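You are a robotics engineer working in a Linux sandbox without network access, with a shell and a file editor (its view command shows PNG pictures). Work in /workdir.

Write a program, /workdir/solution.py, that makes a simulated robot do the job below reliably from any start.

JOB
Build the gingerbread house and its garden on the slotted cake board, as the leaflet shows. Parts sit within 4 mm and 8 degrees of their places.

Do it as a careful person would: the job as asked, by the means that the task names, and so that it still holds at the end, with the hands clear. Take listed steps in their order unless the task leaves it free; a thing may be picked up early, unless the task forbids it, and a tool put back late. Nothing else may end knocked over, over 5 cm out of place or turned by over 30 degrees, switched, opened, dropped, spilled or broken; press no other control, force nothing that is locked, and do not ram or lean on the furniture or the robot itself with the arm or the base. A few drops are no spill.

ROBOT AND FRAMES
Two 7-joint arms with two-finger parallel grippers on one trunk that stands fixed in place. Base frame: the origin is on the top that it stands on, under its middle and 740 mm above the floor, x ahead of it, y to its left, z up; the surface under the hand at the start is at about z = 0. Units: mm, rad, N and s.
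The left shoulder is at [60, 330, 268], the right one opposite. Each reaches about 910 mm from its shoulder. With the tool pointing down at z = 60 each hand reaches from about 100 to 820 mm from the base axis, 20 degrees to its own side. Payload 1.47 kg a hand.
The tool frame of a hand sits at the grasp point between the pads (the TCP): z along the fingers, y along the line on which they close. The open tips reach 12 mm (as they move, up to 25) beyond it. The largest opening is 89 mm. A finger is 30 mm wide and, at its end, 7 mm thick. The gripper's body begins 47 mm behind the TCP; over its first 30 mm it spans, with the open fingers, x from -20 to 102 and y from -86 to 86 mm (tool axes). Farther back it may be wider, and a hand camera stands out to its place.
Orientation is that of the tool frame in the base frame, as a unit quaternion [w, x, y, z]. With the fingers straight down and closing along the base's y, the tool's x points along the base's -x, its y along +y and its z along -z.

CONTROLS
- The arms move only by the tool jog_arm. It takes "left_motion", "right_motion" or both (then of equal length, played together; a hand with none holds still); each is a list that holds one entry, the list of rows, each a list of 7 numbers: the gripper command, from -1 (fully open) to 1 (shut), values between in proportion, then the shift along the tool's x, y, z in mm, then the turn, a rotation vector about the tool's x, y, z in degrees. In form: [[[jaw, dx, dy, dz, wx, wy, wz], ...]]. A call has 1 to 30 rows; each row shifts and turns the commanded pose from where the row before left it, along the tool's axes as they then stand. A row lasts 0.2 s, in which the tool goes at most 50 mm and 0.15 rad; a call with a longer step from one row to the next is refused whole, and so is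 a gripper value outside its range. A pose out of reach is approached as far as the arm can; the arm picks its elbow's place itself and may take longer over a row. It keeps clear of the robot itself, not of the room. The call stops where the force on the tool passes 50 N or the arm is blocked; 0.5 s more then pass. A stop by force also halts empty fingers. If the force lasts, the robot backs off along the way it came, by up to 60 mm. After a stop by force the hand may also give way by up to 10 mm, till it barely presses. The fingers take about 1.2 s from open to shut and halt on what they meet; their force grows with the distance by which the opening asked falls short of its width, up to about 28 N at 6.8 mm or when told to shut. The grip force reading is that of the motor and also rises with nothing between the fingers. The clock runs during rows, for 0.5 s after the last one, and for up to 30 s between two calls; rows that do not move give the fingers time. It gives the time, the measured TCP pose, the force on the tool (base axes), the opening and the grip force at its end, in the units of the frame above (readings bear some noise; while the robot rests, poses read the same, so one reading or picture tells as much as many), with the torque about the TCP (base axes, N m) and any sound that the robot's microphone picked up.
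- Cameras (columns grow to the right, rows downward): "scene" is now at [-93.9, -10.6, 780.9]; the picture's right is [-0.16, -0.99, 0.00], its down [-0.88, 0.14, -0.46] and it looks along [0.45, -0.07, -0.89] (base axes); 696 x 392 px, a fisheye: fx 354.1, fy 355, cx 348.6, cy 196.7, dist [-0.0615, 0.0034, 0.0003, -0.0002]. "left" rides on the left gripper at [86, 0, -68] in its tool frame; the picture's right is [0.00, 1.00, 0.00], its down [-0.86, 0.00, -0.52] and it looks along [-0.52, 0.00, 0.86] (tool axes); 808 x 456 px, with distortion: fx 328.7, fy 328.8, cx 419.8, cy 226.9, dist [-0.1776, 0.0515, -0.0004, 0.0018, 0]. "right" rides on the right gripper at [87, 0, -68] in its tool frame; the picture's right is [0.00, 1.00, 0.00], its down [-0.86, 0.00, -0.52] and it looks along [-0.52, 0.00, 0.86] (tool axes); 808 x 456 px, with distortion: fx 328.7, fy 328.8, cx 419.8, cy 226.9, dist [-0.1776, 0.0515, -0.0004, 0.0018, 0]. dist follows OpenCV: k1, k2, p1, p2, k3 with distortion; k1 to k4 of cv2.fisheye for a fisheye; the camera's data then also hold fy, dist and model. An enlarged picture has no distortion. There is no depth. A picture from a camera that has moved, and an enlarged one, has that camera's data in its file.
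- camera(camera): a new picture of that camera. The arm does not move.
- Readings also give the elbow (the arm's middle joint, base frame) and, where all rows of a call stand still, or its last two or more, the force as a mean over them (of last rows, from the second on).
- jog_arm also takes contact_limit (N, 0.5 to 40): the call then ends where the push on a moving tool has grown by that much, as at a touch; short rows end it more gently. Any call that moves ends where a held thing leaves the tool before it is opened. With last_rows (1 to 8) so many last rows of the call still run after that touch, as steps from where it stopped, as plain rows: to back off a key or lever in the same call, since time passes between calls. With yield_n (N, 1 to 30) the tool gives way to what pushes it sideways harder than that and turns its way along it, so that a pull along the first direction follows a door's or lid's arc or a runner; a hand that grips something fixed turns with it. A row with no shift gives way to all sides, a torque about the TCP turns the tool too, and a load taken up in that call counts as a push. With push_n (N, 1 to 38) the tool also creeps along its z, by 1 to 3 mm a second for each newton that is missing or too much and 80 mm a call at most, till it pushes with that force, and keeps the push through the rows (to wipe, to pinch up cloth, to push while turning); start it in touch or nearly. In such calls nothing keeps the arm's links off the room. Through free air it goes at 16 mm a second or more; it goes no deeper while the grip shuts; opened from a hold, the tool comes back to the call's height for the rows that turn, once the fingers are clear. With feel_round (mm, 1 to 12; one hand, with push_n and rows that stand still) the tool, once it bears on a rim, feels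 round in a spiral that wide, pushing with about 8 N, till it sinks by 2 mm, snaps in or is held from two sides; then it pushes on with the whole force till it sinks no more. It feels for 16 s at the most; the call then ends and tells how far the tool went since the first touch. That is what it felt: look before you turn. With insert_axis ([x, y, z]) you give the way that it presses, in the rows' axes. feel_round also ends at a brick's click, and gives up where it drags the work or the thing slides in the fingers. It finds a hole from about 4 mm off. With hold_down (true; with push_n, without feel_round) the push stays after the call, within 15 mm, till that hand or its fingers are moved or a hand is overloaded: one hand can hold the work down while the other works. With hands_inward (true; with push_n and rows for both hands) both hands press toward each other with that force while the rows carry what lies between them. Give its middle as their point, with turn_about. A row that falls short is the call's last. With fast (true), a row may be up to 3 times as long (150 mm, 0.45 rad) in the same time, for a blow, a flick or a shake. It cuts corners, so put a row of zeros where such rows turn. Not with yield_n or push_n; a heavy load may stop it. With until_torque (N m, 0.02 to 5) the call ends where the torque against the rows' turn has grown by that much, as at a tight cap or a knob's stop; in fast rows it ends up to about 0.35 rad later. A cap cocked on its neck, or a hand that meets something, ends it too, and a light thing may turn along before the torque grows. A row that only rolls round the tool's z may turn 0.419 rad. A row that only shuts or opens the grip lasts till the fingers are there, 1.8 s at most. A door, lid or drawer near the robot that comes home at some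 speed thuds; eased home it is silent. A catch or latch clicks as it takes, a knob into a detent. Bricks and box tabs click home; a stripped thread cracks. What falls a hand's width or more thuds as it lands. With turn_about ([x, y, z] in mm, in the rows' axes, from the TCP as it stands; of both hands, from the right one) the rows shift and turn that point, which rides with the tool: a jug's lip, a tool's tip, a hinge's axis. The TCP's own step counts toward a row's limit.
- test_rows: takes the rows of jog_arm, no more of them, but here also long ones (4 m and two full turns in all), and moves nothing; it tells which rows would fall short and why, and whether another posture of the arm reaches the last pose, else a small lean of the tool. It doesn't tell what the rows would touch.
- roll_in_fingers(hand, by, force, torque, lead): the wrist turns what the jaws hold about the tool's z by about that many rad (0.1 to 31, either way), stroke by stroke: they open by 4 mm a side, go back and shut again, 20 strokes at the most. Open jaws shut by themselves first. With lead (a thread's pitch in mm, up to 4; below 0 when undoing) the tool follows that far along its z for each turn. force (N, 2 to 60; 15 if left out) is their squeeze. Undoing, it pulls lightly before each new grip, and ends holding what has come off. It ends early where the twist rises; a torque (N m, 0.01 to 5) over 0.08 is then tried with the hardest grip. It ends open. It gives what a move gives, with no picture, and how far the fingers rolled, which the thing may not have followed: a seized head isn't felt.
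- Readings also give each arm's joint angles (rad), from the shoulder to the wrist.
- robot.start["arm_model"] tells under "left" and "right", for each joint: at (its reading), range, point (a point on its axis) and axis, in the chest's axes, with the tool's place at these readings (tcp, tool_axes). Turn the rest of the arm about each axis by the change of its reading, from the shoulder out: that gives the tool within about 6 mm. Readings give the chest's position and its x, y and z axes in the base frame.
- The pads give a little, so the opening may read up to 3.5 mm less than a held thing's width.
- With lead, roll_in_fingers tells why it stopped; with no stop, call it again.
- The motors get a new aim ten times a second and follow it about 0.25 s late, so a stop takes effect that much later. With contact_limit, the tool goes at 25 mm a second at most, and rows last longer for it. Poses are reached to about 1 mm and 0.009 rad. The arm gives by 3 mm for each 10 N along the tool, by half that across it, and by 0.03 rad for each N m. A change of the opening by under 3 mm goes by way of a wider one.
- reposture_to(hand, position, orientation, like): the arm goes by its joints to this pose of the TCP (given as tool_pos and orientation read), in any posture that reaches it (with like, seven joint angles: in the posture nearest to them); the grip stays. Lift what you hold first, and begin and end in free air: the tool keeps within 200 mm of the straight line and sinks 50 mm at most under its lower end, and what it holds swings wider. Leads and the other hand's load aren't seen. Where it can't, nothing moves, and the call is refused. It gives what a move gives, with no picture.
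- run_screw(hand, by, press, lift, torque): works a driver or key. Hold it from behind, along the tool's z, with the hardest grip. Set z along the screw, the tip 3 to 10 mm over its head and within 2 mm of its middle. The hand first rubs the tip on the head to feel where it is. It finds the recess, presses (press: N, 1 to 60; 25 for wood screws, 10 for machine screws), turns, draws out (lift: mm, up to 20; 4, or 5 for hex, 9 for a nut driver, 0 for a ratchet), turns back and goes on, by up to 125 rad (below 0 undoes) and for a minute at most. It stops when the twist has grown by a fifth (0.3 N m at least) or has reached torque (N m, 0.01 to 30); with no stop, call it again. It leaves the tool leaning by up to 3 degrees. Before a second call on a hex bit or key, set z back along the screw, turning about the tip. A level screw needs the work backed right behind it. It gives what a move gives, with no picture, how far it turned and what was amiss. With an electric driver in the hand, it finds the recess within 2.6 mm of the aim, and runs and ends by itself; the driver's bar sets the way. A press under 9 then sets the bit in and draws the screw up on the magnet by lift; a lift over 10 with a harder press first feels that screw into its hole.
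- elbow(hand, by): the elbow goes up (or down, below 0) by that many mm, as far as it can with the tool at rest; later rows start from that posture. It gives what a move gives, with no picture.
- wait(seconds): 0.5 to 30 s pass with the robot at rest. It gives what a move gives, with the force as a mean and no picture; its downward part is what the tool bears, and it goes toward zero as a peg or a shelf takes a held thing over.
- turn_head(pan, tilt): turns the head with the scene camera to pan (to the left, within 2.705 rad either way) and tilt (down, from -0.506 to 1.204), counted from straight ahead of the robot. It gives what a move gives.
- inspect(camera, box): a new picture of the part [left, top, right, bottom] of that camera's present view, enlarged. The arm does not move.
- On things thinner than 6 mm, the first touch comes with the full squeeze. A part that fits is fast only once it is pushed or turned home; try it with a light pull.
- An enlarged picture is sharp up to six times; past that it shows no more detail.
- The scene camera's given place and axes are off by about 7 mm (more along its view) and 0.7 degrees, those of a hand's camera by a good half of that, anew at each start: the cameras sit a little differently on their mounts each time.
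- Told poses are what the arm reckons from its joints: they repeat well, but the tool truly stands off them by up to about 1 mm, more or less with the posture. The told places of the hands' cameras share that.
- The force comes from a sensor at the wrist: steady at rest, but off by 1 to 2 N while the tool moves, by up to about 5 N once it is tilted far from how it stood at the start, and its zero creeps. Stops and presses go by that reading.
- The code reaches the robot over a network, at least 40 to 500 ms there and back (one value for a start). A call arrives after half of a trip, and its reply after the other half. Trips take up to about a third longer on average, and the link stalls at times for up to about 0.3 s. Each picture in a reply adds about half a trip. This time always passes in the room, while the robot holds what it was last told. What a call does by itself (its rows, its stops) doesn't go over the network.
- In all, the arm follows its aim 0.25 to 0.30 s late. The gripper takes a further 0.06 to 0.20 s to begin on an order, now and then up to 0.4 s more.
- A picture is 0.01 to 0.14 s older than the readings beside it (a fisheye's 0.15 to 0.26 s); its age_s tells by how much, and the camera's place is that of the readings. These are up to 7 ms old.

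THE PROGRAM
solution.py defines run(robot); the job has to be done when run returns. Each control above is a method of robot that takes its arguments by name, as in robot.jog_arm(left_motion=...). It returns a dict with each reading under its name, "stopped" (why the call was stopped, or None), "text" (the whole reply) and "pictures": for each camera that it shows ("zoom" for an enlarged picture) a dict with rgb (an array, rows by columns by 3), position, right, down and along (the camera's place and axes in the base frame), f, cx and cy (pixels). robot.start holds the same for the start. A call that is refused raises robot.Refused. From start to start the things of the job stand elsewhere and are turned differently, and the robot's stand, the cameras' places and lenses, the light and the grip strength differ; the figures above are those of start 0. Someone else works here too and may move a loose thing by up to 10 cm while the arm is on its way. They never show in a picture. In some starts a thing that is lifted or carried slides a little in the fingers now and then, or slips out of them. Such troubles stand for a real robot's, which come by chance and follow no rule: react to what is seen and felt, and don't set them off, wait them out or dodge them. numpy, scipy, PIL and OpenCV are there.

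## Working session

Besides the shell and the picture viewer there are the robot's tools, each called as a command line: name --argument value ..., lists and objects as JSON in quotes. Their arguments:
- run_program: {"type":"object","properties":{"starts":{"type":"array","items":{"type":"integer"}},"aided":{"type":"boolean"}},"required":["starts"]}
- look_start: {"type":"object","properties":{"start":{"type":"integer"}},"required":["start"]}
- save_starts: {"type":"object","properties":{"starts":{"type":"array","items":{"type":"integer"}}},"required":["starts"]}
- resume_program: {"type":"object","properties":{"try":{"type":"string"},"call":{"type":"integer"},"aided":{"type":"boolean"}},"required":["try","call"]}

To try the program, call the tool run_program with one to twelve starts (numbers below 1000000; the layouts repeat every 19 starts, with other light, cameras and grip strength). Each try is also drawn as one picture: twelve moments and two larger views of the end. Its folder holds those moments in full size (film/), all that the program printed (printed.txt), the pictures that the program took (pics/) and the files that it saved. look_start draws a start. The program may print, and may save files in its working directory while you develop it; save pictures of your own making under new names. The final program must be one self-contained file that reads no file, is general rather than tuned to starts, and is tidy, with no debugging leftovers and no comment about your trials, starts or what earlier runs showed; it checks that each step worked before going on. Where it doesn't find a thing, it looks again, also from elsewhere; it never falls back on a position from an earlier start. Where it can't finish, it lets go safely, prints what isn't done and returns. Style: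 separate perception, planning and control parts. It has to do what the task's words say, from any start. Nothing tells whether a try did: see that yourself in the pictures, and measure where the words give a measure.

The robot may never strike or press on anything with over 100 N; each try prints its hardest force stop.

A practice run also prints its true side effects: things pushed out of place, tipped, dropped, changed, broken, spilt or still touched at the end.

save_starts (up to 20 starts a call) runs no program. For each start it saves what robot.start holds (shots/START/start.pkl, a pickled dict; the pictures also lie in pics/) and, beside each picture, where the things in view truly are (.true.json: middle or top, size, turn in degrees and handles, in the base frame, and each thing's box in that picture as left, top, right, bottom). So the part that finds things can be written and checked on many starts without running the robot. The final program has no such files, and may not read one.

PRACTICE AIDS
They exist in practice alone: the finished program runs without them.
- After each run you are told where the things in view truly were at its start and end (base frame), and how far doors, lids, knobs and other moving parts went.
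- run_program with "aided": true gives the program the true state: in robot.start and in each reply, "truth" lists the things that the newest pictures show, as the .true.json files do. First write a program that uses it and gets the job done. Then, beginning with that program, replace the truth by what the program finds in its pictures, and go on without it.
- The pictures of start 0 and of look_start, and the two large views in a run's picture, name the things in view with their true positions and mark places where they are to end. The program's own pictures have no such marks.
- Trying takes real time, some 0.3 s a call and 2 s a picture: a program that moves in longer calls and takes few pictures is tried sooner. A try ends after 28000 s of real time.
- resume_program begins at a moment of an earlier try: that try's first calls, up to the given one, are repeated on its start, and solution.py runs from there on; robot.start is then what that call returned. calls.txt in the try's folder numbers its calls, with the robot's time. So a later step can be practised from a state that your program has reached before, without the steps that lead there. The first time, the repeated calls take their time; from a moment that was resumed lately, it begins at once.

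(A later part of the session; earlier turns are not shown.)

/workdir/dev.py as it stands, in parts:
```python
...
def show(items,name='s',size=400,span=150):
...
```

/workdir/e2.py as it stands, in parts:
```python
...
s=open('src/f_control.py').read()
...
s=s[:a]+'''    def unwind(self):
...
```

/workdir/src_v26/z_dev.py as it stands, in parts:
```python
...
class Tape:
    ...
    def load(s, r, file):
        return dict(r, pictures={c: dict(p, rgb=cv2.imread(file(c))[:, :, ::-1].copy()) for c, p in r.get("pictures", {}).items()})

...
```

View /workdir/v/s.png

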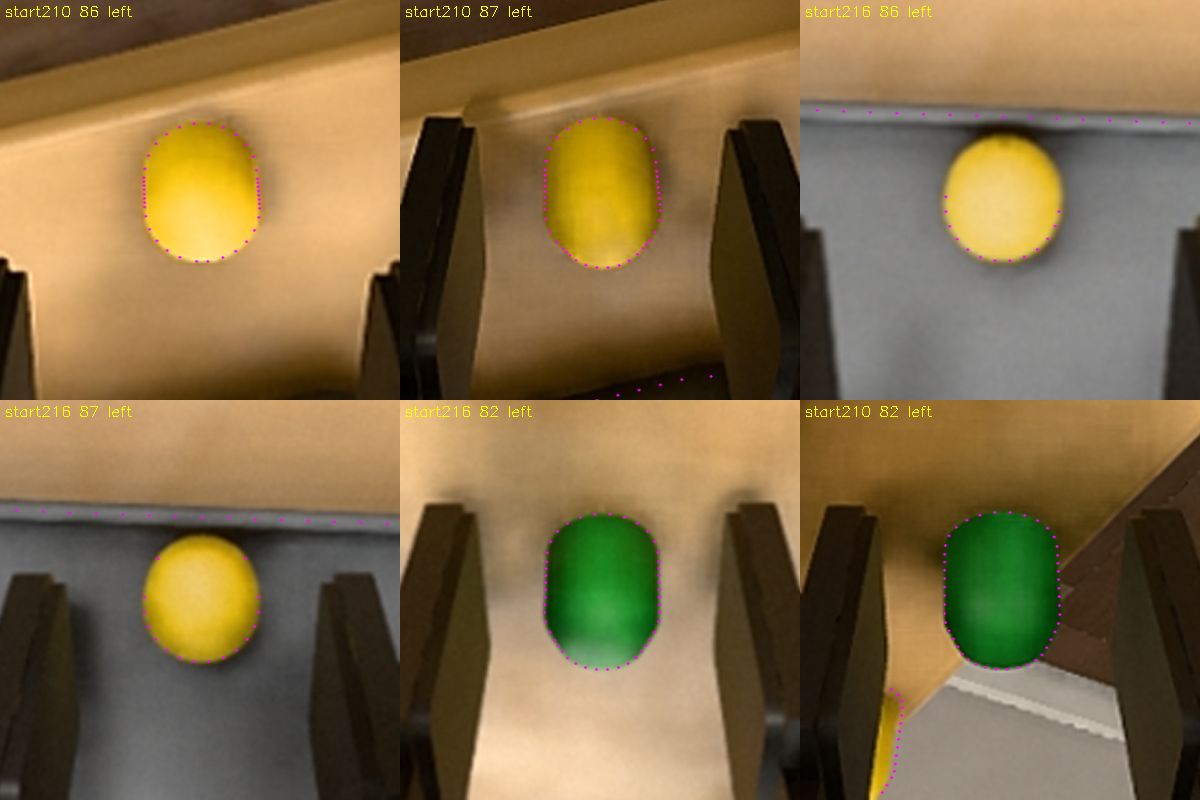

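```bash
cd /workdir && awk -v pat="yellow gumdrop" '/^=====/{on=($0~pat)} on' runs/033_start210/log.txt | grep -v "^fits\|^elbow\|^travel\|^settle\|guess" | cut -c1-100 | awk '/^grip/{printf "%s/%s ",$3,$4; next} {print}' | head -50; python3 -c "
from dev import *
show([('033_start210',88),('033_start210',91),('033_start210',92)],size=400,span=70)"; python3 - <<'EOF'
import pickle
d=pickle.load(open('/workdir/runs/033_start210/tape.pkl','rb'))
print([(i,s['tag'],s['calls']) for i,s in enumerate(d['snaps'])][84:94])
EOF
```

```text
===== yellow gumdrop 687.00
plan left grip [ 4.27  0.   30.77  0.   10.    0.  ] open 35.50 cost 6.66
pre#86 [ 0.53  0.79  0.02  0.    0.   -0.  ] agree [(0.91, 40)] 
down None [-0.21  0.18  0.61] [ 0.1  0.6 -0.3]
pre#87 [-0.16 -0.33  0.07  0.    0.    0.  ] agree [(0.92, 46)] 
aside -0.22
aside -0.22
aside -0.22
15.60/0.40 16.10/0.20 16.10/0.00 16.10/0.00 16.10/0.00 16.10/0.10 16.10/0.10 16.10/0.20 16.10/0.10 16.10/0.00 16.10/0.10 16.10/0.20 16.10/0.10 16.10/0.00 RETRY the fingers closed on nothing
gumdrop yellow gumdrop [751. 165.] 1.21 3.00
plan left grip [ 4.27  0.   30.77  0.   10.    0.  ] open 35.50 cost 6.66
pre#90 [ 0.06 -0.18 -0.03 -0.    0.   -0.  ] agree [(0.91, 40)] 
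down None [-0.3  -0.13 -0.61] [ 0.1  0.4 -0.3]
pre#91 [-0.03  0.35 -0.11  0.   -0.    0.  ] agree [(0.85, 46)] 
aside 0.15
aside 0.15
aside 0.15
16.10/0.00 16.10/0.10 16.10/0.00 16.10/0.10 16.10/0.10 16.10/0.00 16.10/0.10 16.10/0.00 16.10/0.10 16.10/0.10 16.10/0.10 16.10/0.10 16.10/0.10 16.10/0.10 RETRY the fingers closed on nothing
gumdrop yellow gumdrop [748. 165.] 1.29 3.00
plan left grip [ 4.27  0.   30.77  0.   10.    0.  ] open 35.50 cost 6.66
pre#94 [-0.27  0.06 -0.03 -0.    0.   -0.  ] agree [(0.91, 40)] 
down None [-0.84  0.13 -0.55] [0.6 0.7 0.3]
pre#95 [ 0.14 -0.25 -0.12  0.   -0.    0.  ] agree [(0.81, 46)] 
aside -0.34
aside -0.34
aside -0.34
16.10/0.00 16.10/0.10 16.10/0.00 16.10/0.00 16.10/0.20 16.10/0.10 16.10/0.10 16.10/0.10 16.10/0.10 16.10/0.10 16.10/0.00 16.10/0.20 16.10/0.00 16.10/0.10 RETRY the fingers closed on nothing
gumdrop yellow gumdrop [748. 165.] 1.21 3.00
plan left grip [ 4.27  0.   30.77  0.   10.    0.  ] open 35.50 cost 6.66
pre#98 [ 0.06 -0.02 -0.05  0.   -0.   -0.  ] agree [(0.78, 40)] 
down None [ 0.19 -0.43  0.3 ] [0.  0.5 0. ]
pre#99 [ 0.4  -0.12 -0.09  0.   -0.   -0.  ] agree [(0.87, 46)] 
aside -0.48
aside 0.51
aside -0.63
16.10/0.40 16.10/0.00 16.10/0.10 16.10/0.00 16.10/0.10 16.10/0.10 16.10/0.10 16.10/0.10 16.10/0.00 16.10/0.20 16.10/0.00 16.10/0.10 16.10/0.00 16.10/0.20 RETRY the fingers closed on nothing
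gumdrop yellow gumdrop [751. 168.] 1.27 3.00
plan left grip [ 4.27  0.   30.77  0.   10.    0.  ] open 35.50 cost 6.66
pre#102 [-0.03  0.26 -0.05  0.   -0.   -0.  ] agree [(0.67, 40)] 
down None [ 0.2  -0.18  0.39] [0.2 0.8 0.1]
pre#103 [ 0.21 -0.25 -0.11  0.   -0.   -0.  ] agree [(0.88, 46)] 
aside -0.37
aside -0.37
aside -0.37
15.60/1.20 15.60/0.40 15.60/0.30 15.60/0.10 15.60/0.00 16.10/0.00 16.10/0.00 16.10/0.10 16.10/0.00 16.10/0.10 16.10/0.00 16.10/0.00 16.10/0.00 16.10/0.10 cpu 94.04 calls 722 shots 235
[(84, 'held green gumdrop', 427), (85, 'placed green gumdrop', 432), (86, 'pre yellow gumdrop', 435), (87, 'pre yellow gumdrop', 438), (88, 'trouble18', 483), (89, 'stock yellow gumdrop', 490), (90, 'pre yellow gumdrop', 493), (91, 'pre yellow gumdrop', 496), (92, 'trouble18', 541), (93, 'stock yellow gumdrop', 548)]
```

View /workdir/v/s.png

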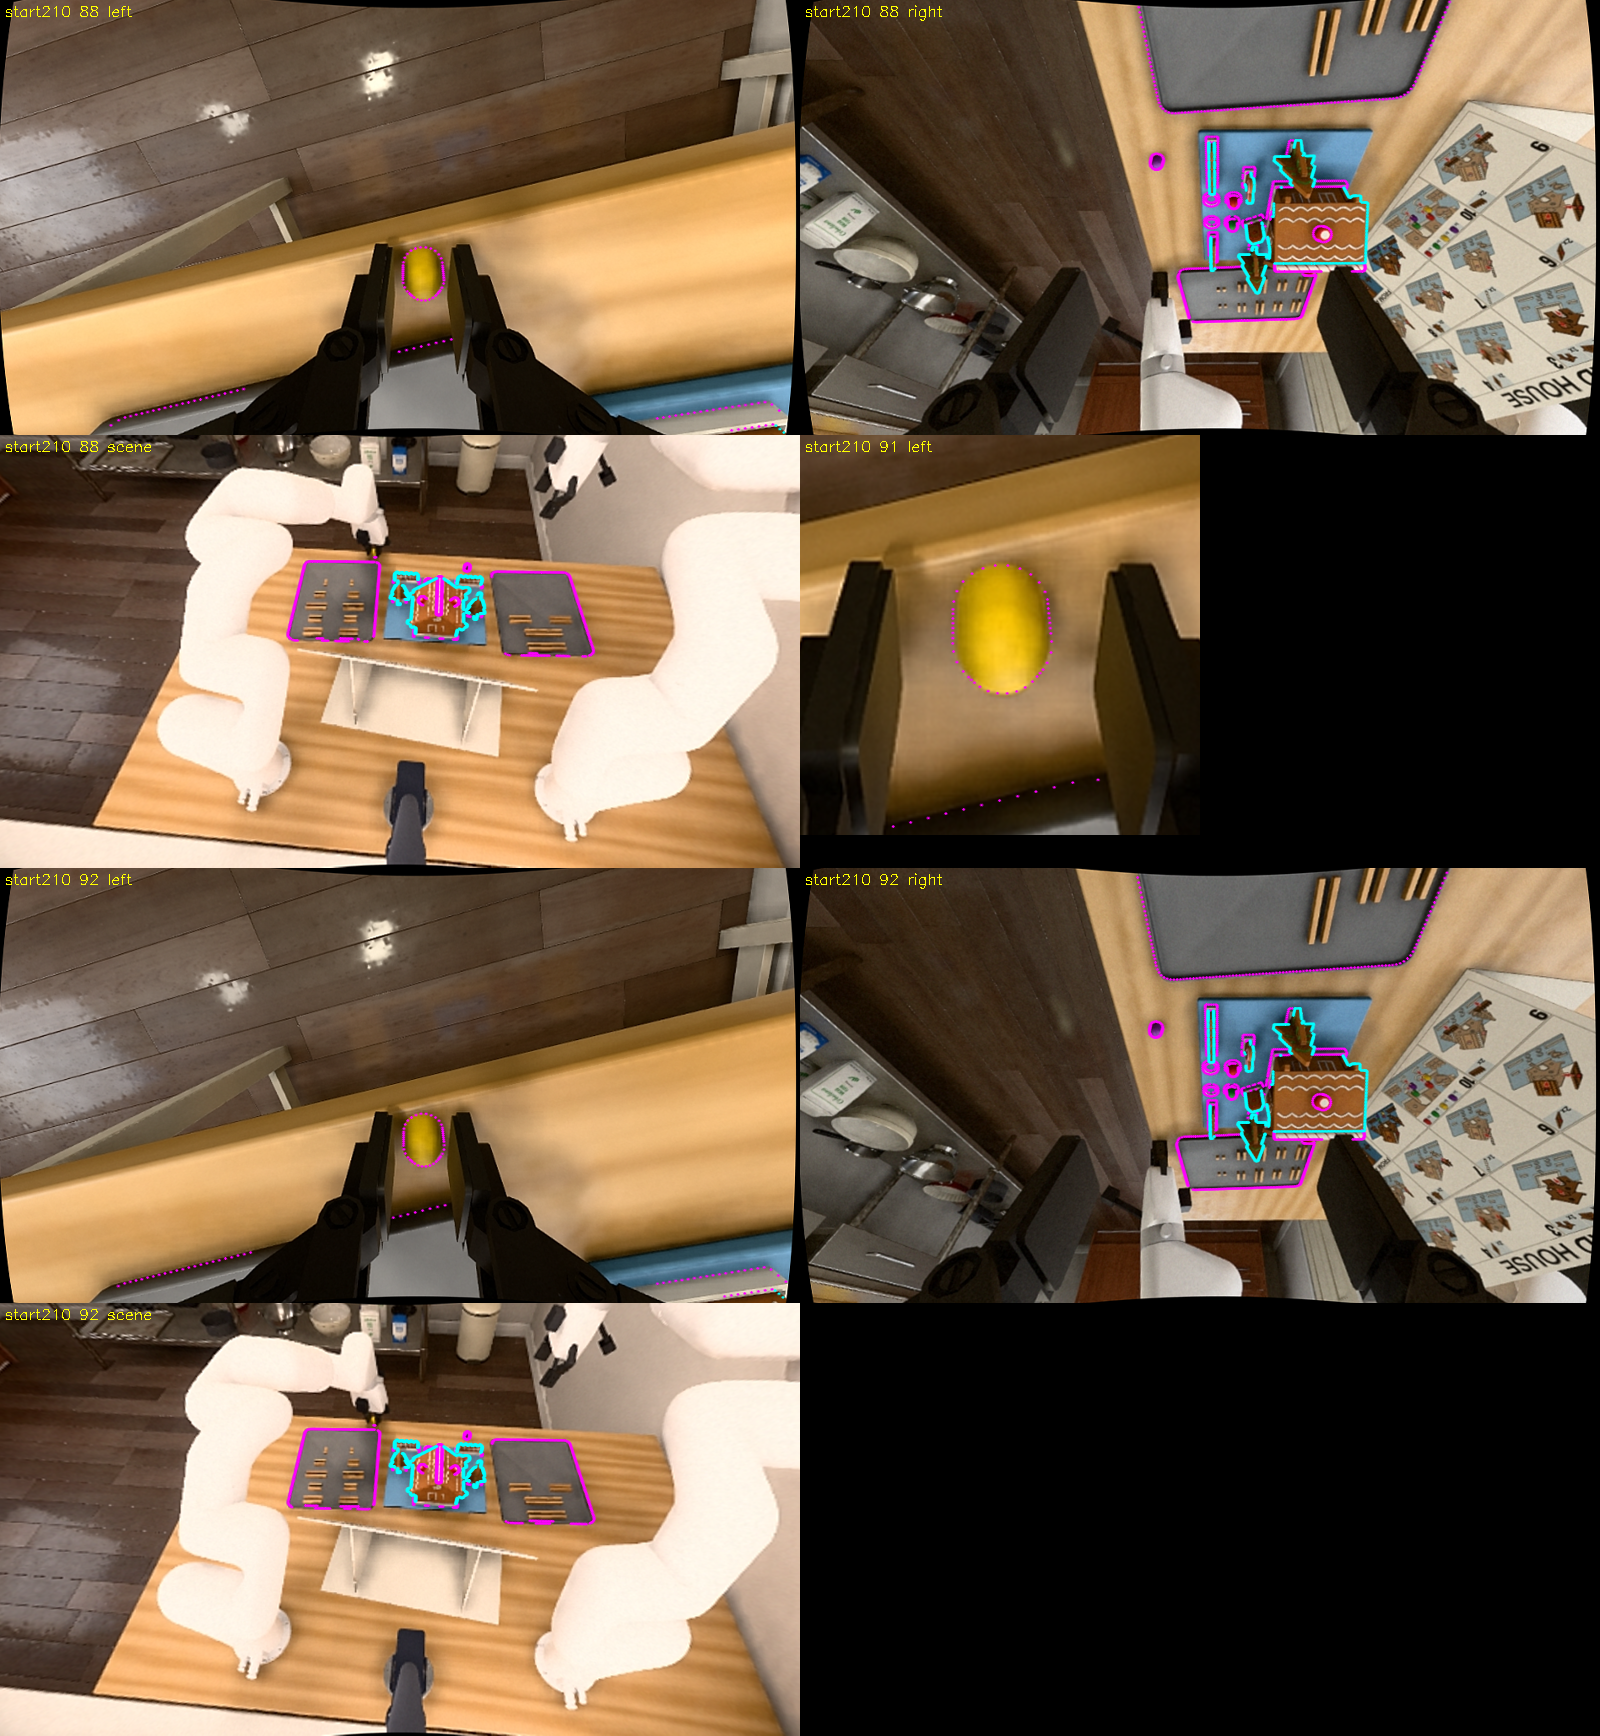

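```bash
cd /workdir && cat > t19.py <<'EOF'
import pickle,glob,sys,numpy as np
for run in sorted(glob.glob('runs/'+sys.argv[1]+'*')):
    d=pickle.load(open(run+'/tape.pkl','rb'));T=d['tape'];seen=set()
    for s in d['snaps']:
        if s['tag'].startswith('pre') and 'gum' in s['tag'] and s['tag'] not in seen:
            side=s['views'][0]['camera']
            for k in range(s['calls'],min(s['calls']+5,len(T)-2)):
                m=T[k][1].get(side+'_motion')
                if T[k][0]=='camera': break
                if m and m[0][0][0]>0.6 and T[k+1][0]=='wait':
                    seen.add(s['tag']);t0=[T[j][2]['time'] for j in range(k-3,k) if T[j][2].get('time')][-1]
                    print(run[-3:],s['tag'][4:7],k,'dt %.1f'%(T[k][2]['time']-t0),*[(T[j][2][side+'_width'],T[j][2][side+'_grip_force'],T[j][2][side+'_contact_force'][2]) for j in (k,k+1,k+2)],'z',T[k][2][side+'_tool_pos'][2], [l for l in T[k][2]['text'].split('\n') if 'heard' in l]);break
EOF
python3 t19.py 033
```

```text
210 red 393 dt 2.2 (17.2, 4.5, -0.4) (16.8, 4.1, -0.4) (16.8, 3.8, -0.3) z 30.5 []
210 gre 416 dt 2.1 (17.2, 3.3, -0.4) (17.2, 3.4, -0.2) (17.2, 2.9, -0.4) z 30.7 []
210 yel 438 dt 3.1 (20.5, 0.0, -0.4) (15.6, 0.4, -0.4) (23.7, 0.1, -0.4) z 30.9 []
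212 red 463 dt 1.4 (16.8, 5.6, 0.2) (16.8, 5.8, 0.1) (16.8, 5.8, 0.0) z 29.4 []
212 gre 486 dt 1.4 (16.8, 3.4, 0.4) (16.8, 3.2, 0.3) (16.8, 3.4, 0.1) z 30.8 []
212 yel 541 dt 1.8 (16.5, 14.6, 0.3) (16.8, 3.4, 0.4) (16.8, 3.6, 0.2) z 34.4 []
212 pur 563 dt 1.4 (16.8, 10.8, 0.6) (16.8, 5.8, 0.7) (16.8, 5.6, 0.2) z 29.6 []
214 red 408 dt 1.7 (16.8, 5.2, 0.1) (16.8, 4.4, 0.3) (16.8, 4.9, 0.4) z 29.7 []
214 gre 430 dt 2.1 (16.8, 2.4, 0.4) (16.8, 1.7, 0.4) (16.8, 1.9, 0.3) z 34.7 []
214 yel 452 dt 2.0 (16.8, 2.7, 0.4) (16.8, 3.0, 0.4) (16.8, 2.6, 0.1) z 30.1 []
214 pur 474 dt 3.7 (17.2, 2.4, 1.8) (17.2, 2.1, 2.9) (17.2, 3.0, 0.0) z 30.7 []
216 red 395 dt 2.5 (17.1, 3.3, 0.2) (17.1, 3.0, 0.3) (17.1, 2.9, 0.2) z 29.7 []
216 gre 420 dt 2.2 (17.1, 2.7, 0.4) (17.1, 3.7, 0.5) (17.1, 3.6, -0.1) z 29.7 []
216 yel 442 dt 2.5 (15.7, 0.1, 0.0) (15.7, 0.0, 0.0) (23.5, 0.1, 0.3) z 35.8 []
217 red 401 dt 1.4 (16.7, 2.8, 0.2) (16.7, 2.4, 0.1) (16.7, 2.8, -0.1) z 29.2 []
217 gre 426 dt 1.2 (17.1, 2.2, 0.2) (17.1, 2.9, 0.2) (17.1, 2.1, 0.1) z 30.4 []
217 yel 448 dt 1.4 (16.7, 2.7, 0.3) (16.7, 2.3, 0.4) (16.7, 2.9, 0.2) z 30.7 []
217 pur 470 dt 1.6 (16.7, 2.8, 0.4) (16.7, 3.2, 0.2) (16.7, 3.1, 0.2) z 31.6 []
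219 red 454 dt 2.0 (16.7, 3.8, 0.1) (16.7, 4.1, 0.2) (16.7, 3.9, -0.2) z 30.2 []
219 gre 476 dt 1.6 (16.4, 2.0, 0.3) (16.4, 2.2, 0.2) (16.4, 2.0, 0.1) z 32.2 []
219 yel 500 dt 1.3 (16.7, 3.2, 0.1) (16.7, 3.9, 0.0) (16.7, 3.7, -0.3) z 31.9 []
219 pur 524 dt 1.3 (16.7, 2.9, 0.1) (16.7, 2.8, 0.2) (16.7, 3.1, -0.1) z 31.0 []
222 red 412 dt 1.8 (16.6, 6.1, 0.1) (16.6, 3.8, -0.3) (16.6, 3.6, -0.3) z 34.7 []
222 gre 435 dt 1.9 (17.0, 4.4, -0.2) (17.0, 3.9, -0.2) (17.0, 4.0, -0.3) z 31.1 []
222 yel 458 dt 2.3 (15.9, 1.1, 0.1) (15.9, 0.9, -0.1) (24.1, 0.1, 0.0) z 31.0 []
222 pur 486 dt 2.7 (16.6, 3.3, 0.7) (16.6, 3.3, 0.5) (16.6, 3.1, 0.0) z 30.8 []
223 red 426 dt 1.5 (17.2, 3.2, -0.3) (17.2, 3.7, -0.3) (17.2, 2.9, -0.5) z 33.5 []
223 gre 448 dt 1.5 (16.8, 2.8, -0.3) (16.8, 2.5, -0.4) (16.8, 2.9, -0.5) z 29.5 []
223 yel 473 dt 1.2 (16.8, 2.9, 0.0) (16.8, 2.8, 0.1) (16.8, 2.8, -0.3) z 30.5 []
223 pur 495 dt 1.5 (17.2, 2.5, -0.2) (17.2, 2.9, -0.2) (17.2, 2.8, -0.3) z 30.9 []
224 red 408 dt 1.3 (16.8, 2.7, 0.3) (16.8, 3.1, 0.2) (16.8, 2.2, -0.2) z 30.4 []
224 gre 431 dt 1.8 (16.8, 2.1, 0.0) (16.8, 4.0, -0.1) (16.8, 4.2, -0.1) z 29.8 []
224 yel 455 dt 1.3 (16.8, 3.0, 0.1) (16.8, 3.9, 0.3) (16.8, 3.1, -0.4) z 30.7 []
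224 pur 477 dt 1.6 (16.8, 3.0, 0.0) (16.8, 3.1, -0.1) (16.8, 2.8, -0.4) z 29.8 []
225 red 391 dt 1.7 (16.3, 10.0, -0.7) (29.6, 0.9, -0.9) (23.7, 0.2, -0.8) z 30.1 []
225 gre 450 dt 2.0 (16.8, 3.7, 0.1) (16.8, 3.3, 0.1) (16.8, 3.2, -0.2) z 30.7 []
225 yel 472 dt 2.8 (16.8, 3.6, -0.1) (16.8, 3.5, 0.0) (16.8, 4.0, -0.1) z 29.5 []
225 pur 494 dt 1.8 (17.3, 2.6, 0.5) (17.3, 3.1, 0.6) (17.3, 3.6, -0.3) z 33.8 []
```

```bash
cd /workdir && wc -l src/*.py && cat src/f_control.py && cat src/g_build.py
```

```text
  155 src/a_geometry.py
  123 src/b_kit.py
  274 src/c_edges.py
  339 src/d_find.py
  286 src/e_plan.py
  120 src/f_control.py
  317 src/g_build.py
   99 src/z_dev.py
 1713 total


# ============================================================================
# Control: the two arms
# ============================================================================

FULL_OPENING = 88.9


class Arm:
    """One arm. It keeps the pose that it was last told (aim), the newest readings, and its load's pose in the hand."""

    def __init__(self, robot, side, readings):
        self.robot, self.side, self.readings = robot, side, readings
        self.aim, self.asked = self.tool, FULL_OPENING
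        self.load, self.in_hand = None, None

    @property
    def tool(self):
        w, x, y, z = self.readings[self.side + "_orientation"]
        return pose(self.readings[self.side + "_tool_pos"], Rotation.from_quat([x, y, z, w]).as_rotvec(degrees=True))

    @property
    def joints(self):
        return np.array(self.readings[self.side + "_joint angles"], float)

    @property
    def wound(self):
        """As the arm works, two of its shoulder joints wind up against each other and the elbow sinks."""
        return abs(self.joints[2]) > 0.7

    @property
    def opening(self):
        return self.readings[self.side + "_width"]

    @property
    def force(self):
        return np.array(self.readings[self.side + "_contact_force"], float)

    @property
    def squeeze(self):
        return self.readings[self.side + "_grip_force"]

    @property
    def holds(self):
        return self.load is not None and self.squeeze > 0.8

    def body(self):
        """The hand and the arm's links as they stand, for what they hide."""
        tool, shoulder = self.tool, SHOULDER * (1, SIGNS[self.side], 1)
        elbow, wrist = np.array(self.readings[self.side + "_elbow"]), shoulder + wrist_of(tool, self.side)
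        joints = [*apply(inverse(tool), [shoulder, elbow + (0, 0, 55), wrist + (0, 0, 30)]), (0, 0, -247), (0, 0, -165)]
        links = [rod(a, b, 48, "shell") for a, b in zip(joints, joints[1:])]
        return Body(gripper_shape(round(self.opening)) + links, tool)

    def path(self, goals, step=45.0, swing=8.0):
        return [T for start, goal in zip([self.aim] + goals, goals) if max(apart(start, goal)) > 0.01
                for T in tool_path(start, goal, self.side, step, swing)]

    def follow(self, path, **options):
        """Goes through the poses, one a row. Gives the reason if it was stopped."""
        jaw = float(np.clip(1 - 2 * self.asked / FULL_OPENING, -1, 1))
        rows = [[jaw] + twist_of(inverse(a) @ b).tolist() for a, b in zip([self.aim] + path, path)]
        stopped = None
        for first in range(0, len(rows), 30):
            self.readings.update(self.robot.jog_arm(**{self.side + "_motion": [rows[first:first + 30]]}, **options))
            stopped = self.readings["stopped"]
            self.aim = self.tool if stopped else path[:first + 30][-1]
            if stopped:
                break
        self.miss = self.tool[:3, 3] - self.aim[:3, 3]  # DEV
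        if np.linalg.norm(self.force) < 3:  # the arm's own aim drifts from the sum of the rows
            self.aim = moved(self.aim, 0.3 * (self.tool - self.aim)[:3, 3])
        if self.load:
            self.load.pose = self.aim @ self.in_hand
        if stopped and "left the tool" in stopped:
            self.load = None
        return stopped

    def move(self, *goals, step=45.0, swing=8.0, **options):
        return self.follow(self.path(list(goals), step, swing), **options)

    def unwind(self):
        """Rolls the hand a little toward the middle of the wrist's range."""
        roll = SIGNS[self.side] * np.clip(np.degrees(self.joints[6]), -44, 44)
        self.follow([self.aim @ flat(yaw=roll * k / 2) for k in (1, 2)])

    def straighten(self):
        """Brings the elbow back over the line from the shoulder to the wrist. The hand needs free air around it."""
        like = np.clip(self.joints * (1, 0, 0, 1, 0, 1, 1) + (self.joints[2], 0, 0, 0, 0, 0, 0), -3, 3)
        before = self.joints, self.tool, self.readings["time"]  # DEV
        with contextlib.suppress(self.robot.Refused):
            self.readings.update(self.robot.reposture_to(
                hand=self.side, position=self.readings[self.side + "_tool_pos"],
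                orientation=self.readings[self.side + "_orientation"], like=like.tolist()))
        note("straighten", self.side, before[0], self.joints, apart(before[1], self.tool), self.readings["time"] - before[2], self.readings["stopped"])  # DEV
        self.aim = self.tool

    def open_to(self, width):
        self.asked = width
        self.follow([self.aim])

    def centre_on(self, goal):
        """Makes up for a miss along the line on which the fingers close, so that both touch at once."""
        for _ in range(3):
            aside = (inverse(self.tool) @ goal)[1, 3]
            note("aside", aside)  # DEV
            if abs(aside) > 0.4:
                self.move(self.aim @ flat(y=0.8 * aside))

    def grip(self, hold):
        """Closes gently, again and again till the fingers bear, as they stop a little differently each time."""
        for _ in range(14):
            self.open_to(hold.width - hold.squeeze)
            self.readings.update(self.robot.wait(seconds=0.5))
            note("grip", self.asked, self.opening, self.squeeze, self.force)  # DEV
            if self.squeeze > 1.5:
                return True
            self.open_to(hold.width + 6)
        return False


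# ============================================================================
# Control: the work, step by step
# ============================================================================

TOUCH, FIRM = 3.0, 7.0  # contact limits: on the way to a seat, and inside its slot
SEATED = 3.7  # a part that is no higher than this over its seat drops home when it is let go
NUDGES = (0, 0, 0.7, -0.7, 1.2, -1.2)  # across the slot, try after try
ATTEMPTS = 5
AROUND = [(0, 0)] + [point[:2] for point in circle(7, 0, 6)]  # where a close look searches for a part
GLANCES = ((420, 40, 0), (500, 200, 0), (500, -150, 0))  # where the head looks for the board
STANDS = ((20, 220), (20, 220), (-50, 300), (50, 170))  # where the hands look down, from the board's middle


class Trouble(Exception):
    """Something did not go as planned."""


class Builder:
    def __init__(self, robot):
        readings = dict(robot.start)
        self.arms = {side: Arm(robot, side, readings) for side in SIGNS}
        self.eyes = Eyes(robot, self.arms)
        self.scene = Scene()

    # ---- getting about ----

    def other(self, arm):
        return self.arms["left" if arm.side == "right" else "right"]

    def travel(self, arm, goal):
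        stopped = arm.move(*route(self.scene, arm.aim, goal, arm.side, max(arm.asked, 20), arm.load))
        note("travel", arm.side, goal[:3, 3], lean_and_yaw(goal, arm.side)[1], "miss", arm.miss, apart(arm.tool, goal)[1],  # DEV
             "stretch", stretch(goal, arm.side), "elbow", arm.readings[arm.side + "_elbow"], arm.joints[:3], stopped)  # DEV
        if stopped or apart(arm.tool, goal)[0] > 6:
            raise Trouble(f"the {arm.side} arm did not get through ({stopped})")

    def watch(self, arm, target, distance=420):
        """Brings an idle arm to its side of the board, with its camera on a target."""
        goal = viewpoint(target, distance, 270 * SIGNS[arm.side], 45)
        arm.asked = FULL_OPENING
        if apart(arm.aim, goal)[0] > 40:
            self.travel(arm, goal)

    def make_room(self, arm, part, seat):
        """Has the other arm watch a seat from beyond all the places that this one has to pass."""
        farthest = min((T[1, 3] for T in (arm.aim, part.pose, seat)), key=lambda y: y * SIGNS[arm.side])
        self.watch(self.other(arm), (seat[0, 3], farthest, 50), 560 if part.name == "roof panel" else 420)

    def innermost_first(self):
        return sorted(self.arms.values(), key=lambda arm: (arm.aim - self.scene.board.pose)[1, 3] * SIGNS[arm.side])

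    # ---- looking ----

    def overlook(self, turn):
        """Views from high over both sides of the table, from another stand at each turn, and the head's."""
        centre, (x, y) = self.scene.board.pose[:3, 3], STANDS[turn % len(STANDS)]
        for arm in self.innermost_first():
            arm.asked = FULL_OPENING
            self.travel(arm, viewpoint(centre + (x, y * SIGNS[arm.side], 0), 430, 180 * SIGNS[arm.side], 78))
        views = {side: self.eyes.look(side) for side in SIGNS}
        return {**views, "scene": self.eyes.zoom("scene", centre + (-60, 250, 0), 1000)}

    def find_table_top(self):
        """Finds the board and the leaflet roughly, with the head."""
        for ahead in GLANCES:
            self.eyes.face(ahead)
            head = self.eyes.look("scene")
            board = find_board(head)
            if board is not None:
                self.scene.board.pose = board
                self.scene.locate_leaflet(head)
                return head
            for arm in self.innermost_first():
                self.watch(arm, ahead[:1] + (0, 50), 520)
        raise Trouble("the board was not found")

    def survey(self, turn):
        """Finds the things on the table and calibrates the cameras."""
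        scene, eyes = self.scene, self.eyes
        head = self.find_table_top()
        centre = scene.board.pose[:3, 3]
        for arm in self.arms.values():
            arm.unwind()
        overviews = self.overlook(turn)
        views = [overviews[side] for side in SIGNS] + [eyes.zoom(camera, centre, 440) for camera in overviews]
        for side, arm in self.arms.items():
            self.watch(self.other(arm), centre)
            self.travel(arm, viewpoint(centre + (10, 0, 0), 260, 95 * SIGNS[side], 62))
            views += [eyes.look(side), eyes.zoom(self.other(arm).side, centre, 420)]
        if not eyes.calibrate(views, scene):
            raise Trouble("the board was not seen well")
        for view in (head, overviews["scene"]):
            eyes.correct(view)
        scene.locate_leaflet(head)
        for side in SIGNS:
            scene.locate_tray(side, [overviews[side], overviews["scene"]])
        for kind in GUMDROPS:
            scene.locate_gumdrop(kind, list(overviews.values()))
        checkpoint(self, "survey", [*overviews.values(), head] + views)  # DEV
        if len(scene.trays) < len(SIGNS):
            raise Trouble("a tray was not found")
        if scene.leaflet is None and turn == 0:
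            raise Trouble("the leaflet was not found")

    def take_stock(self, step, turn):
        """Looks over the table again for the part of a step."""
        scene, part = self.scene, part_for(self.scene, step)
        overviews = self.overlook(turn)
        views = list(overviews.values())
        if not scene.locate_board(views):
            raise Trouble("the board was not found")
        for side in SIGNS:
            scene.locate_tray(side, [overviews[side], overviews["scene"]])
        if step.kind in GUMDROPS:
            found = scene.locate_gumdrop(step.kind, views)
            checkpoint(self, "stock " + step.kind, views)  # DEV
        else:
            side = "left" if part.middle[1] > scene.board.middle[1] else "right"
            views = [self.eyes.zoom(camera, part.middle, 520) for camera in (side, "scene")]
            before = part.pose  # DEV
            found = scene.locate_part(part, views)
            report(self, "stock", part, before, views)  # DEV
        if not found:
            raise Trouble("it was not found")

    def spot(self, arm, part, shifts, spread, least):
        """Fits a part that is about to be taken in the hand's own view, starting from some shifts of it."""
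        views = [self.eyes.look(arm.side)]
        before = part.pose
        quality = self.scene.best_fit(part, views, [before @ flat(*shift) for shift in shifts], spread)
        report(self, "pre", part, before, views)  # DEV
        if quality < least:
            part.pose = before
            raise Trouble("it is not where it was")

    def look_round(self, arm, part):
        """Views of a part from three sides, set right by the board, and the tool's pose as they have it."""
        views = [self.eyes.look(arm.side)]
        views += [self.eyes.zoom(camera, part.middle, 340) for camera in ("scene", self.other(arm).side)]
        on_camera = inverse(views[0].pose) @ arm.tool
        fits = self.scene.register(views)
        if fits < SEEN and self.scene.board.covers(part.middle):
            self.scene.locate_board([self.eyes.look("scene"), self.eyes.look(self.other(arm).side)])
        note("fits", fits, "drift", twist_of(inverse(arm.tool) @ views[0].pose @ on_camera), "w", arm.opening, arm.squeeze)  # DEV
        return views, views[0].pose @ on_camera

    def measure(self, arm):
        """Finds the held part, which may have slid down in the fingers. Gives its pose on the tool as that is told."""
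        part = arm.load
        views, tool = self.look_round(arm, part)
        held = tool @ arm.in_hand
        spread = (1, 0.8, 4, 0.6, 5, 5 if part.name == "roof panel" else 0.6)
        guesses = [held @ flat(z=-slide) for slide in (0, 9, 18)]
        quality = self.scene.best_fit(part, views, guesses, spread, (6, 3, 1.5, 1.2), inverse(arm.in_hand) @ flat(z=12))
        report(self, "held", part, held, views)  # DEV
        if quality < SEEN or not arm.holds:
            raise Trouble("it was not seen in the hand")
        arm.in_hand = inverse(tool) @ part.pose
        return inverse(arm.tool) @ part.pose

    def check(self, arm, part, anchor, on_anchor):
        """Makes sure that a part is at its seat."""
        part.pose = anchor.pose @ on_anchor
        views, _ = self.look_round(arm, part)
        part.pose = seat = anchor.pose @ on_anchor
        spread = (0.5, 0.5, 1.5, 12, 12, 0.1) if part.name in GUMDROPS else (2, 2, 2, 2, 2, 3)
        quality = self.scene.refit(part, views, spread, (4, 2, 1.2, 1.2))
        report(self, "placed", part, seat, views)  # DEV
        if quality < SEEN or np.linalg.norm(part.middle - part.at(seat).middle) > 3.3 or apart(part.pose, seat)[1] > 5.2:
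            raise Trouble("it does not sit in its place")

    # ---- handling ----

    def approach(self, part, step, seat):
        """Plans a step, brings the hand over the part and looks at it from there."""
        spread = (3, 3, 0.3, 0.1, 0.1, 0.1) if step.kind in GUMDROPS else (2, 2, 0.3, 1, 0.3, 2)
        for _ in range(3):
            plan = plan_step(self.scene, part, step, seat)
            if plan is None:
                raise Trouble("it is out of reach")
            note("plan", plan.side, "grip", twist_of(plan.grip @ POINTING_DOWN), "open", plan.opening, "cost", plan.cost)  # DEV
            arm = self.arms[plan.side]
            part.pose = expected = part.pose @ plan.pick_turn
            self.make_room(arm, part, seat)
            if arm.wound:
                self.watch(arm, self.scene.board.middle)
                arm.straighten()
            arm.asked = plan.opening
            self.travel(arm, part.pose @ flat(z=overlap(part) + 35) @ plan.grip)
            self.make_room(arm, part, seat)
            self.spot(arm, part, AROUND, spread, 0.45)
            if apart(expected, part.pose)[0] < 3.5:
                break
        return plan

    def pick(self, arm, part, plan, least):
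        """Takes the part and lifts it a little."""
        goal = part.pose @ plan.grip
        arm.move(part.pose @ flat(z=overlap(part) + 8) @ plan.grip)
        stopped = arm.move(goal, step=5, contact_limit=TOUCH)
        note("down", stopped and "STOPPED", arm.tool[:3, 3] - goal[:3, 3], arm.force)  # DEV
        if stopped and apart(arm.tool, goal)[0] > 3:
            raise Trouble("the fingers met something")
        self.spot(arm, part, AROUND[:1], (1.5, 1.5, 0.3, 0.1, 0.1, 0.1), least)
        arm.centre_on(part.pose @ plan.grip)
        if not arm.grip(HOLDS[part.name]):
            raise Trouble("the fingers closed on nothing")
        x, _, z = (plan.grip @ inverse(arm.tool) @ part.pose)[:3, 3]
        arm.load, arm.in_hand = part, inverse(plan.grip) @ flat(x, 0, z)
        if arm.move(moved(arm.aim, 12 * part.pose[:3, 2]), step=4) or not arm.holds:
            raise Trouble("it did not come along")

    def hover(self, arm, step, anchor, on_anchor):
        """Brings the held part over a seat on another body and measures it there."""
        for _ in range(3):
            seat = anchor.pose @ on_anchor
            goal = way_in(step, seat)[0] @ inverse(arm.in_hand)
            if max(apart(arm.aim, goal)) > 8:
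                self.travel(arm, goal)
            on_tool = self.measure(arm)
            if apart(seat, anchor.pose @ on_anchor)[0] < 8:
                return on_tool
        raise Trouble("its seat does not keep still")

    def lower(self, arm, step, anchor, on_anchor):
        """Lowers the held part into a seat on another body; where it sticks, it is drawn out for another try."""
        part = arm.load
        for nudge in NUDGES:
            on_tool = self.hover(arm, step, anchor, on_anchor)
            seat = anchor.pose @ on_anchor
            way = [T @ inverse(on_tool) for T in way_in(step, seat @ flat(y=nudge))]
            stopped = arm.follow(arm.path(way[:1], 4, 3) + way[1:], contact_limit=TOUCH)
            note("lower", stopped and "STOPPED", arm.tool[:3, 3] - way[-1][:3, 3], arm.force, "w", arm.opening)  # DEV
            if arm.holds and 3 < (arm.tool @ on_tool - seat)[2, 3] < step.entry - 1:
                stopped = arm.move(raised(arm.aim, way[-1][2, 3] - arm.aim[2, 3]), step=1.5, contact_limit=FIRM)
                note("push", stopped and "STOPPED", arm.tool[:3, 3] - way[-1][:3, 3], arm.force, "w", arm.opening)  # DEV
            if not arm.holds:
                raise Trouble("it slipped out")
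            if (arm.tool @ on_tool - seat)[2, 3] < SEATED:
                self.measure(arm)
                if (part.box() - part.at(seat).box())[:, 2].max() < SEATED + 1.3:
                    return
            arm.follow([T for T in way[::-1] if T[2, 3] > arm.aim[2, 3] - 0.1][::2] + way[:1])
        raise Trouble("it does not go into its seat")

    def put_back(self, arm, step, home):
        """Returns the held part to where it stood, or at least sets it down."""
        try:
            self.lower(arm, step, arm.load.at(home), np.eye(4))
        except Trouble:
            if arm.holds:
                arm.move(raised(arm.aim, -arm.load.box()[:, 2].min()), step=5, contact_limit=TOUCH)

    def let_go(self, arm, part):
        """Opens the fingers a little and draws them off a part."""
        arm.load = None
        arm.open_to(max(arm.asked, HOLDS[part.name].width + RELEASE_GAP))
        clear = moved(arm.aim, part.pose[:3, 2] * (overlap(part) + 5))
        arm.follow(arm.path([clear], 10) + [raised(clear, 30)])

    def build(self, step, turn):
        """One attempt at a step. All but the first begin with a new look over the table."""
        if turn or part_for(self.scene, step) is None:
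            self.take_stock(step, turn)
        part = part_for(self.scene, step)
        anchor, on_anchor = seat_of(self.scene, step)
        plan = self.approach(part, step, anchor.pose @ on_anchor)
        arm, home, on_anchor = self.arms[plan.side], part.pose, on_anchor @ plan.seat_turn
        try:
            self.pick(arm, part, plan, SEEN if turn else 0.45)
            if step.kind == "roof panel":  # it is carried level, so that it would land with its knob up
                seat = anchor.pose @ on_anchor
                self.travel(arm, flat(*seat[:3, 3] + (0, 0, 65), yaw_of(seat)) @ plan.grip)
            self.lower(arm, step, anchor, on_anchor)
        except Trouble:
            checkpoint(self, "trouble%d" % STEPS_DONE(self), [self.eyes.look(c) for c in ("left", "right", "scene")])  # DEV
            if arm.holds:
                self.put_back(arm, step, home)
            raise
        finally:
            self.let_go(arm, part)
        self.check(arm, part, anchor, on_anchor)

    def stand_clear(self):
        for arm in self.innermost_first():
            with contextlib.suppress(Trouble):
                self.watch(arm, self.scene.board.middle, 520)


def persist(action, *arguments):
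    """Repeats an action, which is told the number of its turn, till it goes through."""
    for turn in range(ATTEMPTS - 1):
        try:  # DEV
            return action(*arguments, turn)  # DEV
        except Trouble as trouble:  # DEV
            note("RETRY", trouble, loud=True)  # DEV
            continue  # DEV
        with contextlib.suppress(Trouble):
            return action(*arguments, turn)
    return action(*arguments, ATTEMPTS - 1)


def run(robot):
    builder = Builder(robot)
    to_do = list(STEPS)
    try:
        persist(builder.survey)
        while to_do:
            note("=====", to_do[0].kind, builder.arms["left"].readings["time"])  # DEV
            persist(builder.build, to_do[0])
            to_do.pop(0)
        print("The house and its garden are built.")
    except Trouble as trouble:
        print(f"Stopped at the {to_do[0].kind}: {trouble}. Not done: {', '.join(step.kind for step in to_do)}.")
    builder.stand_clear()
```

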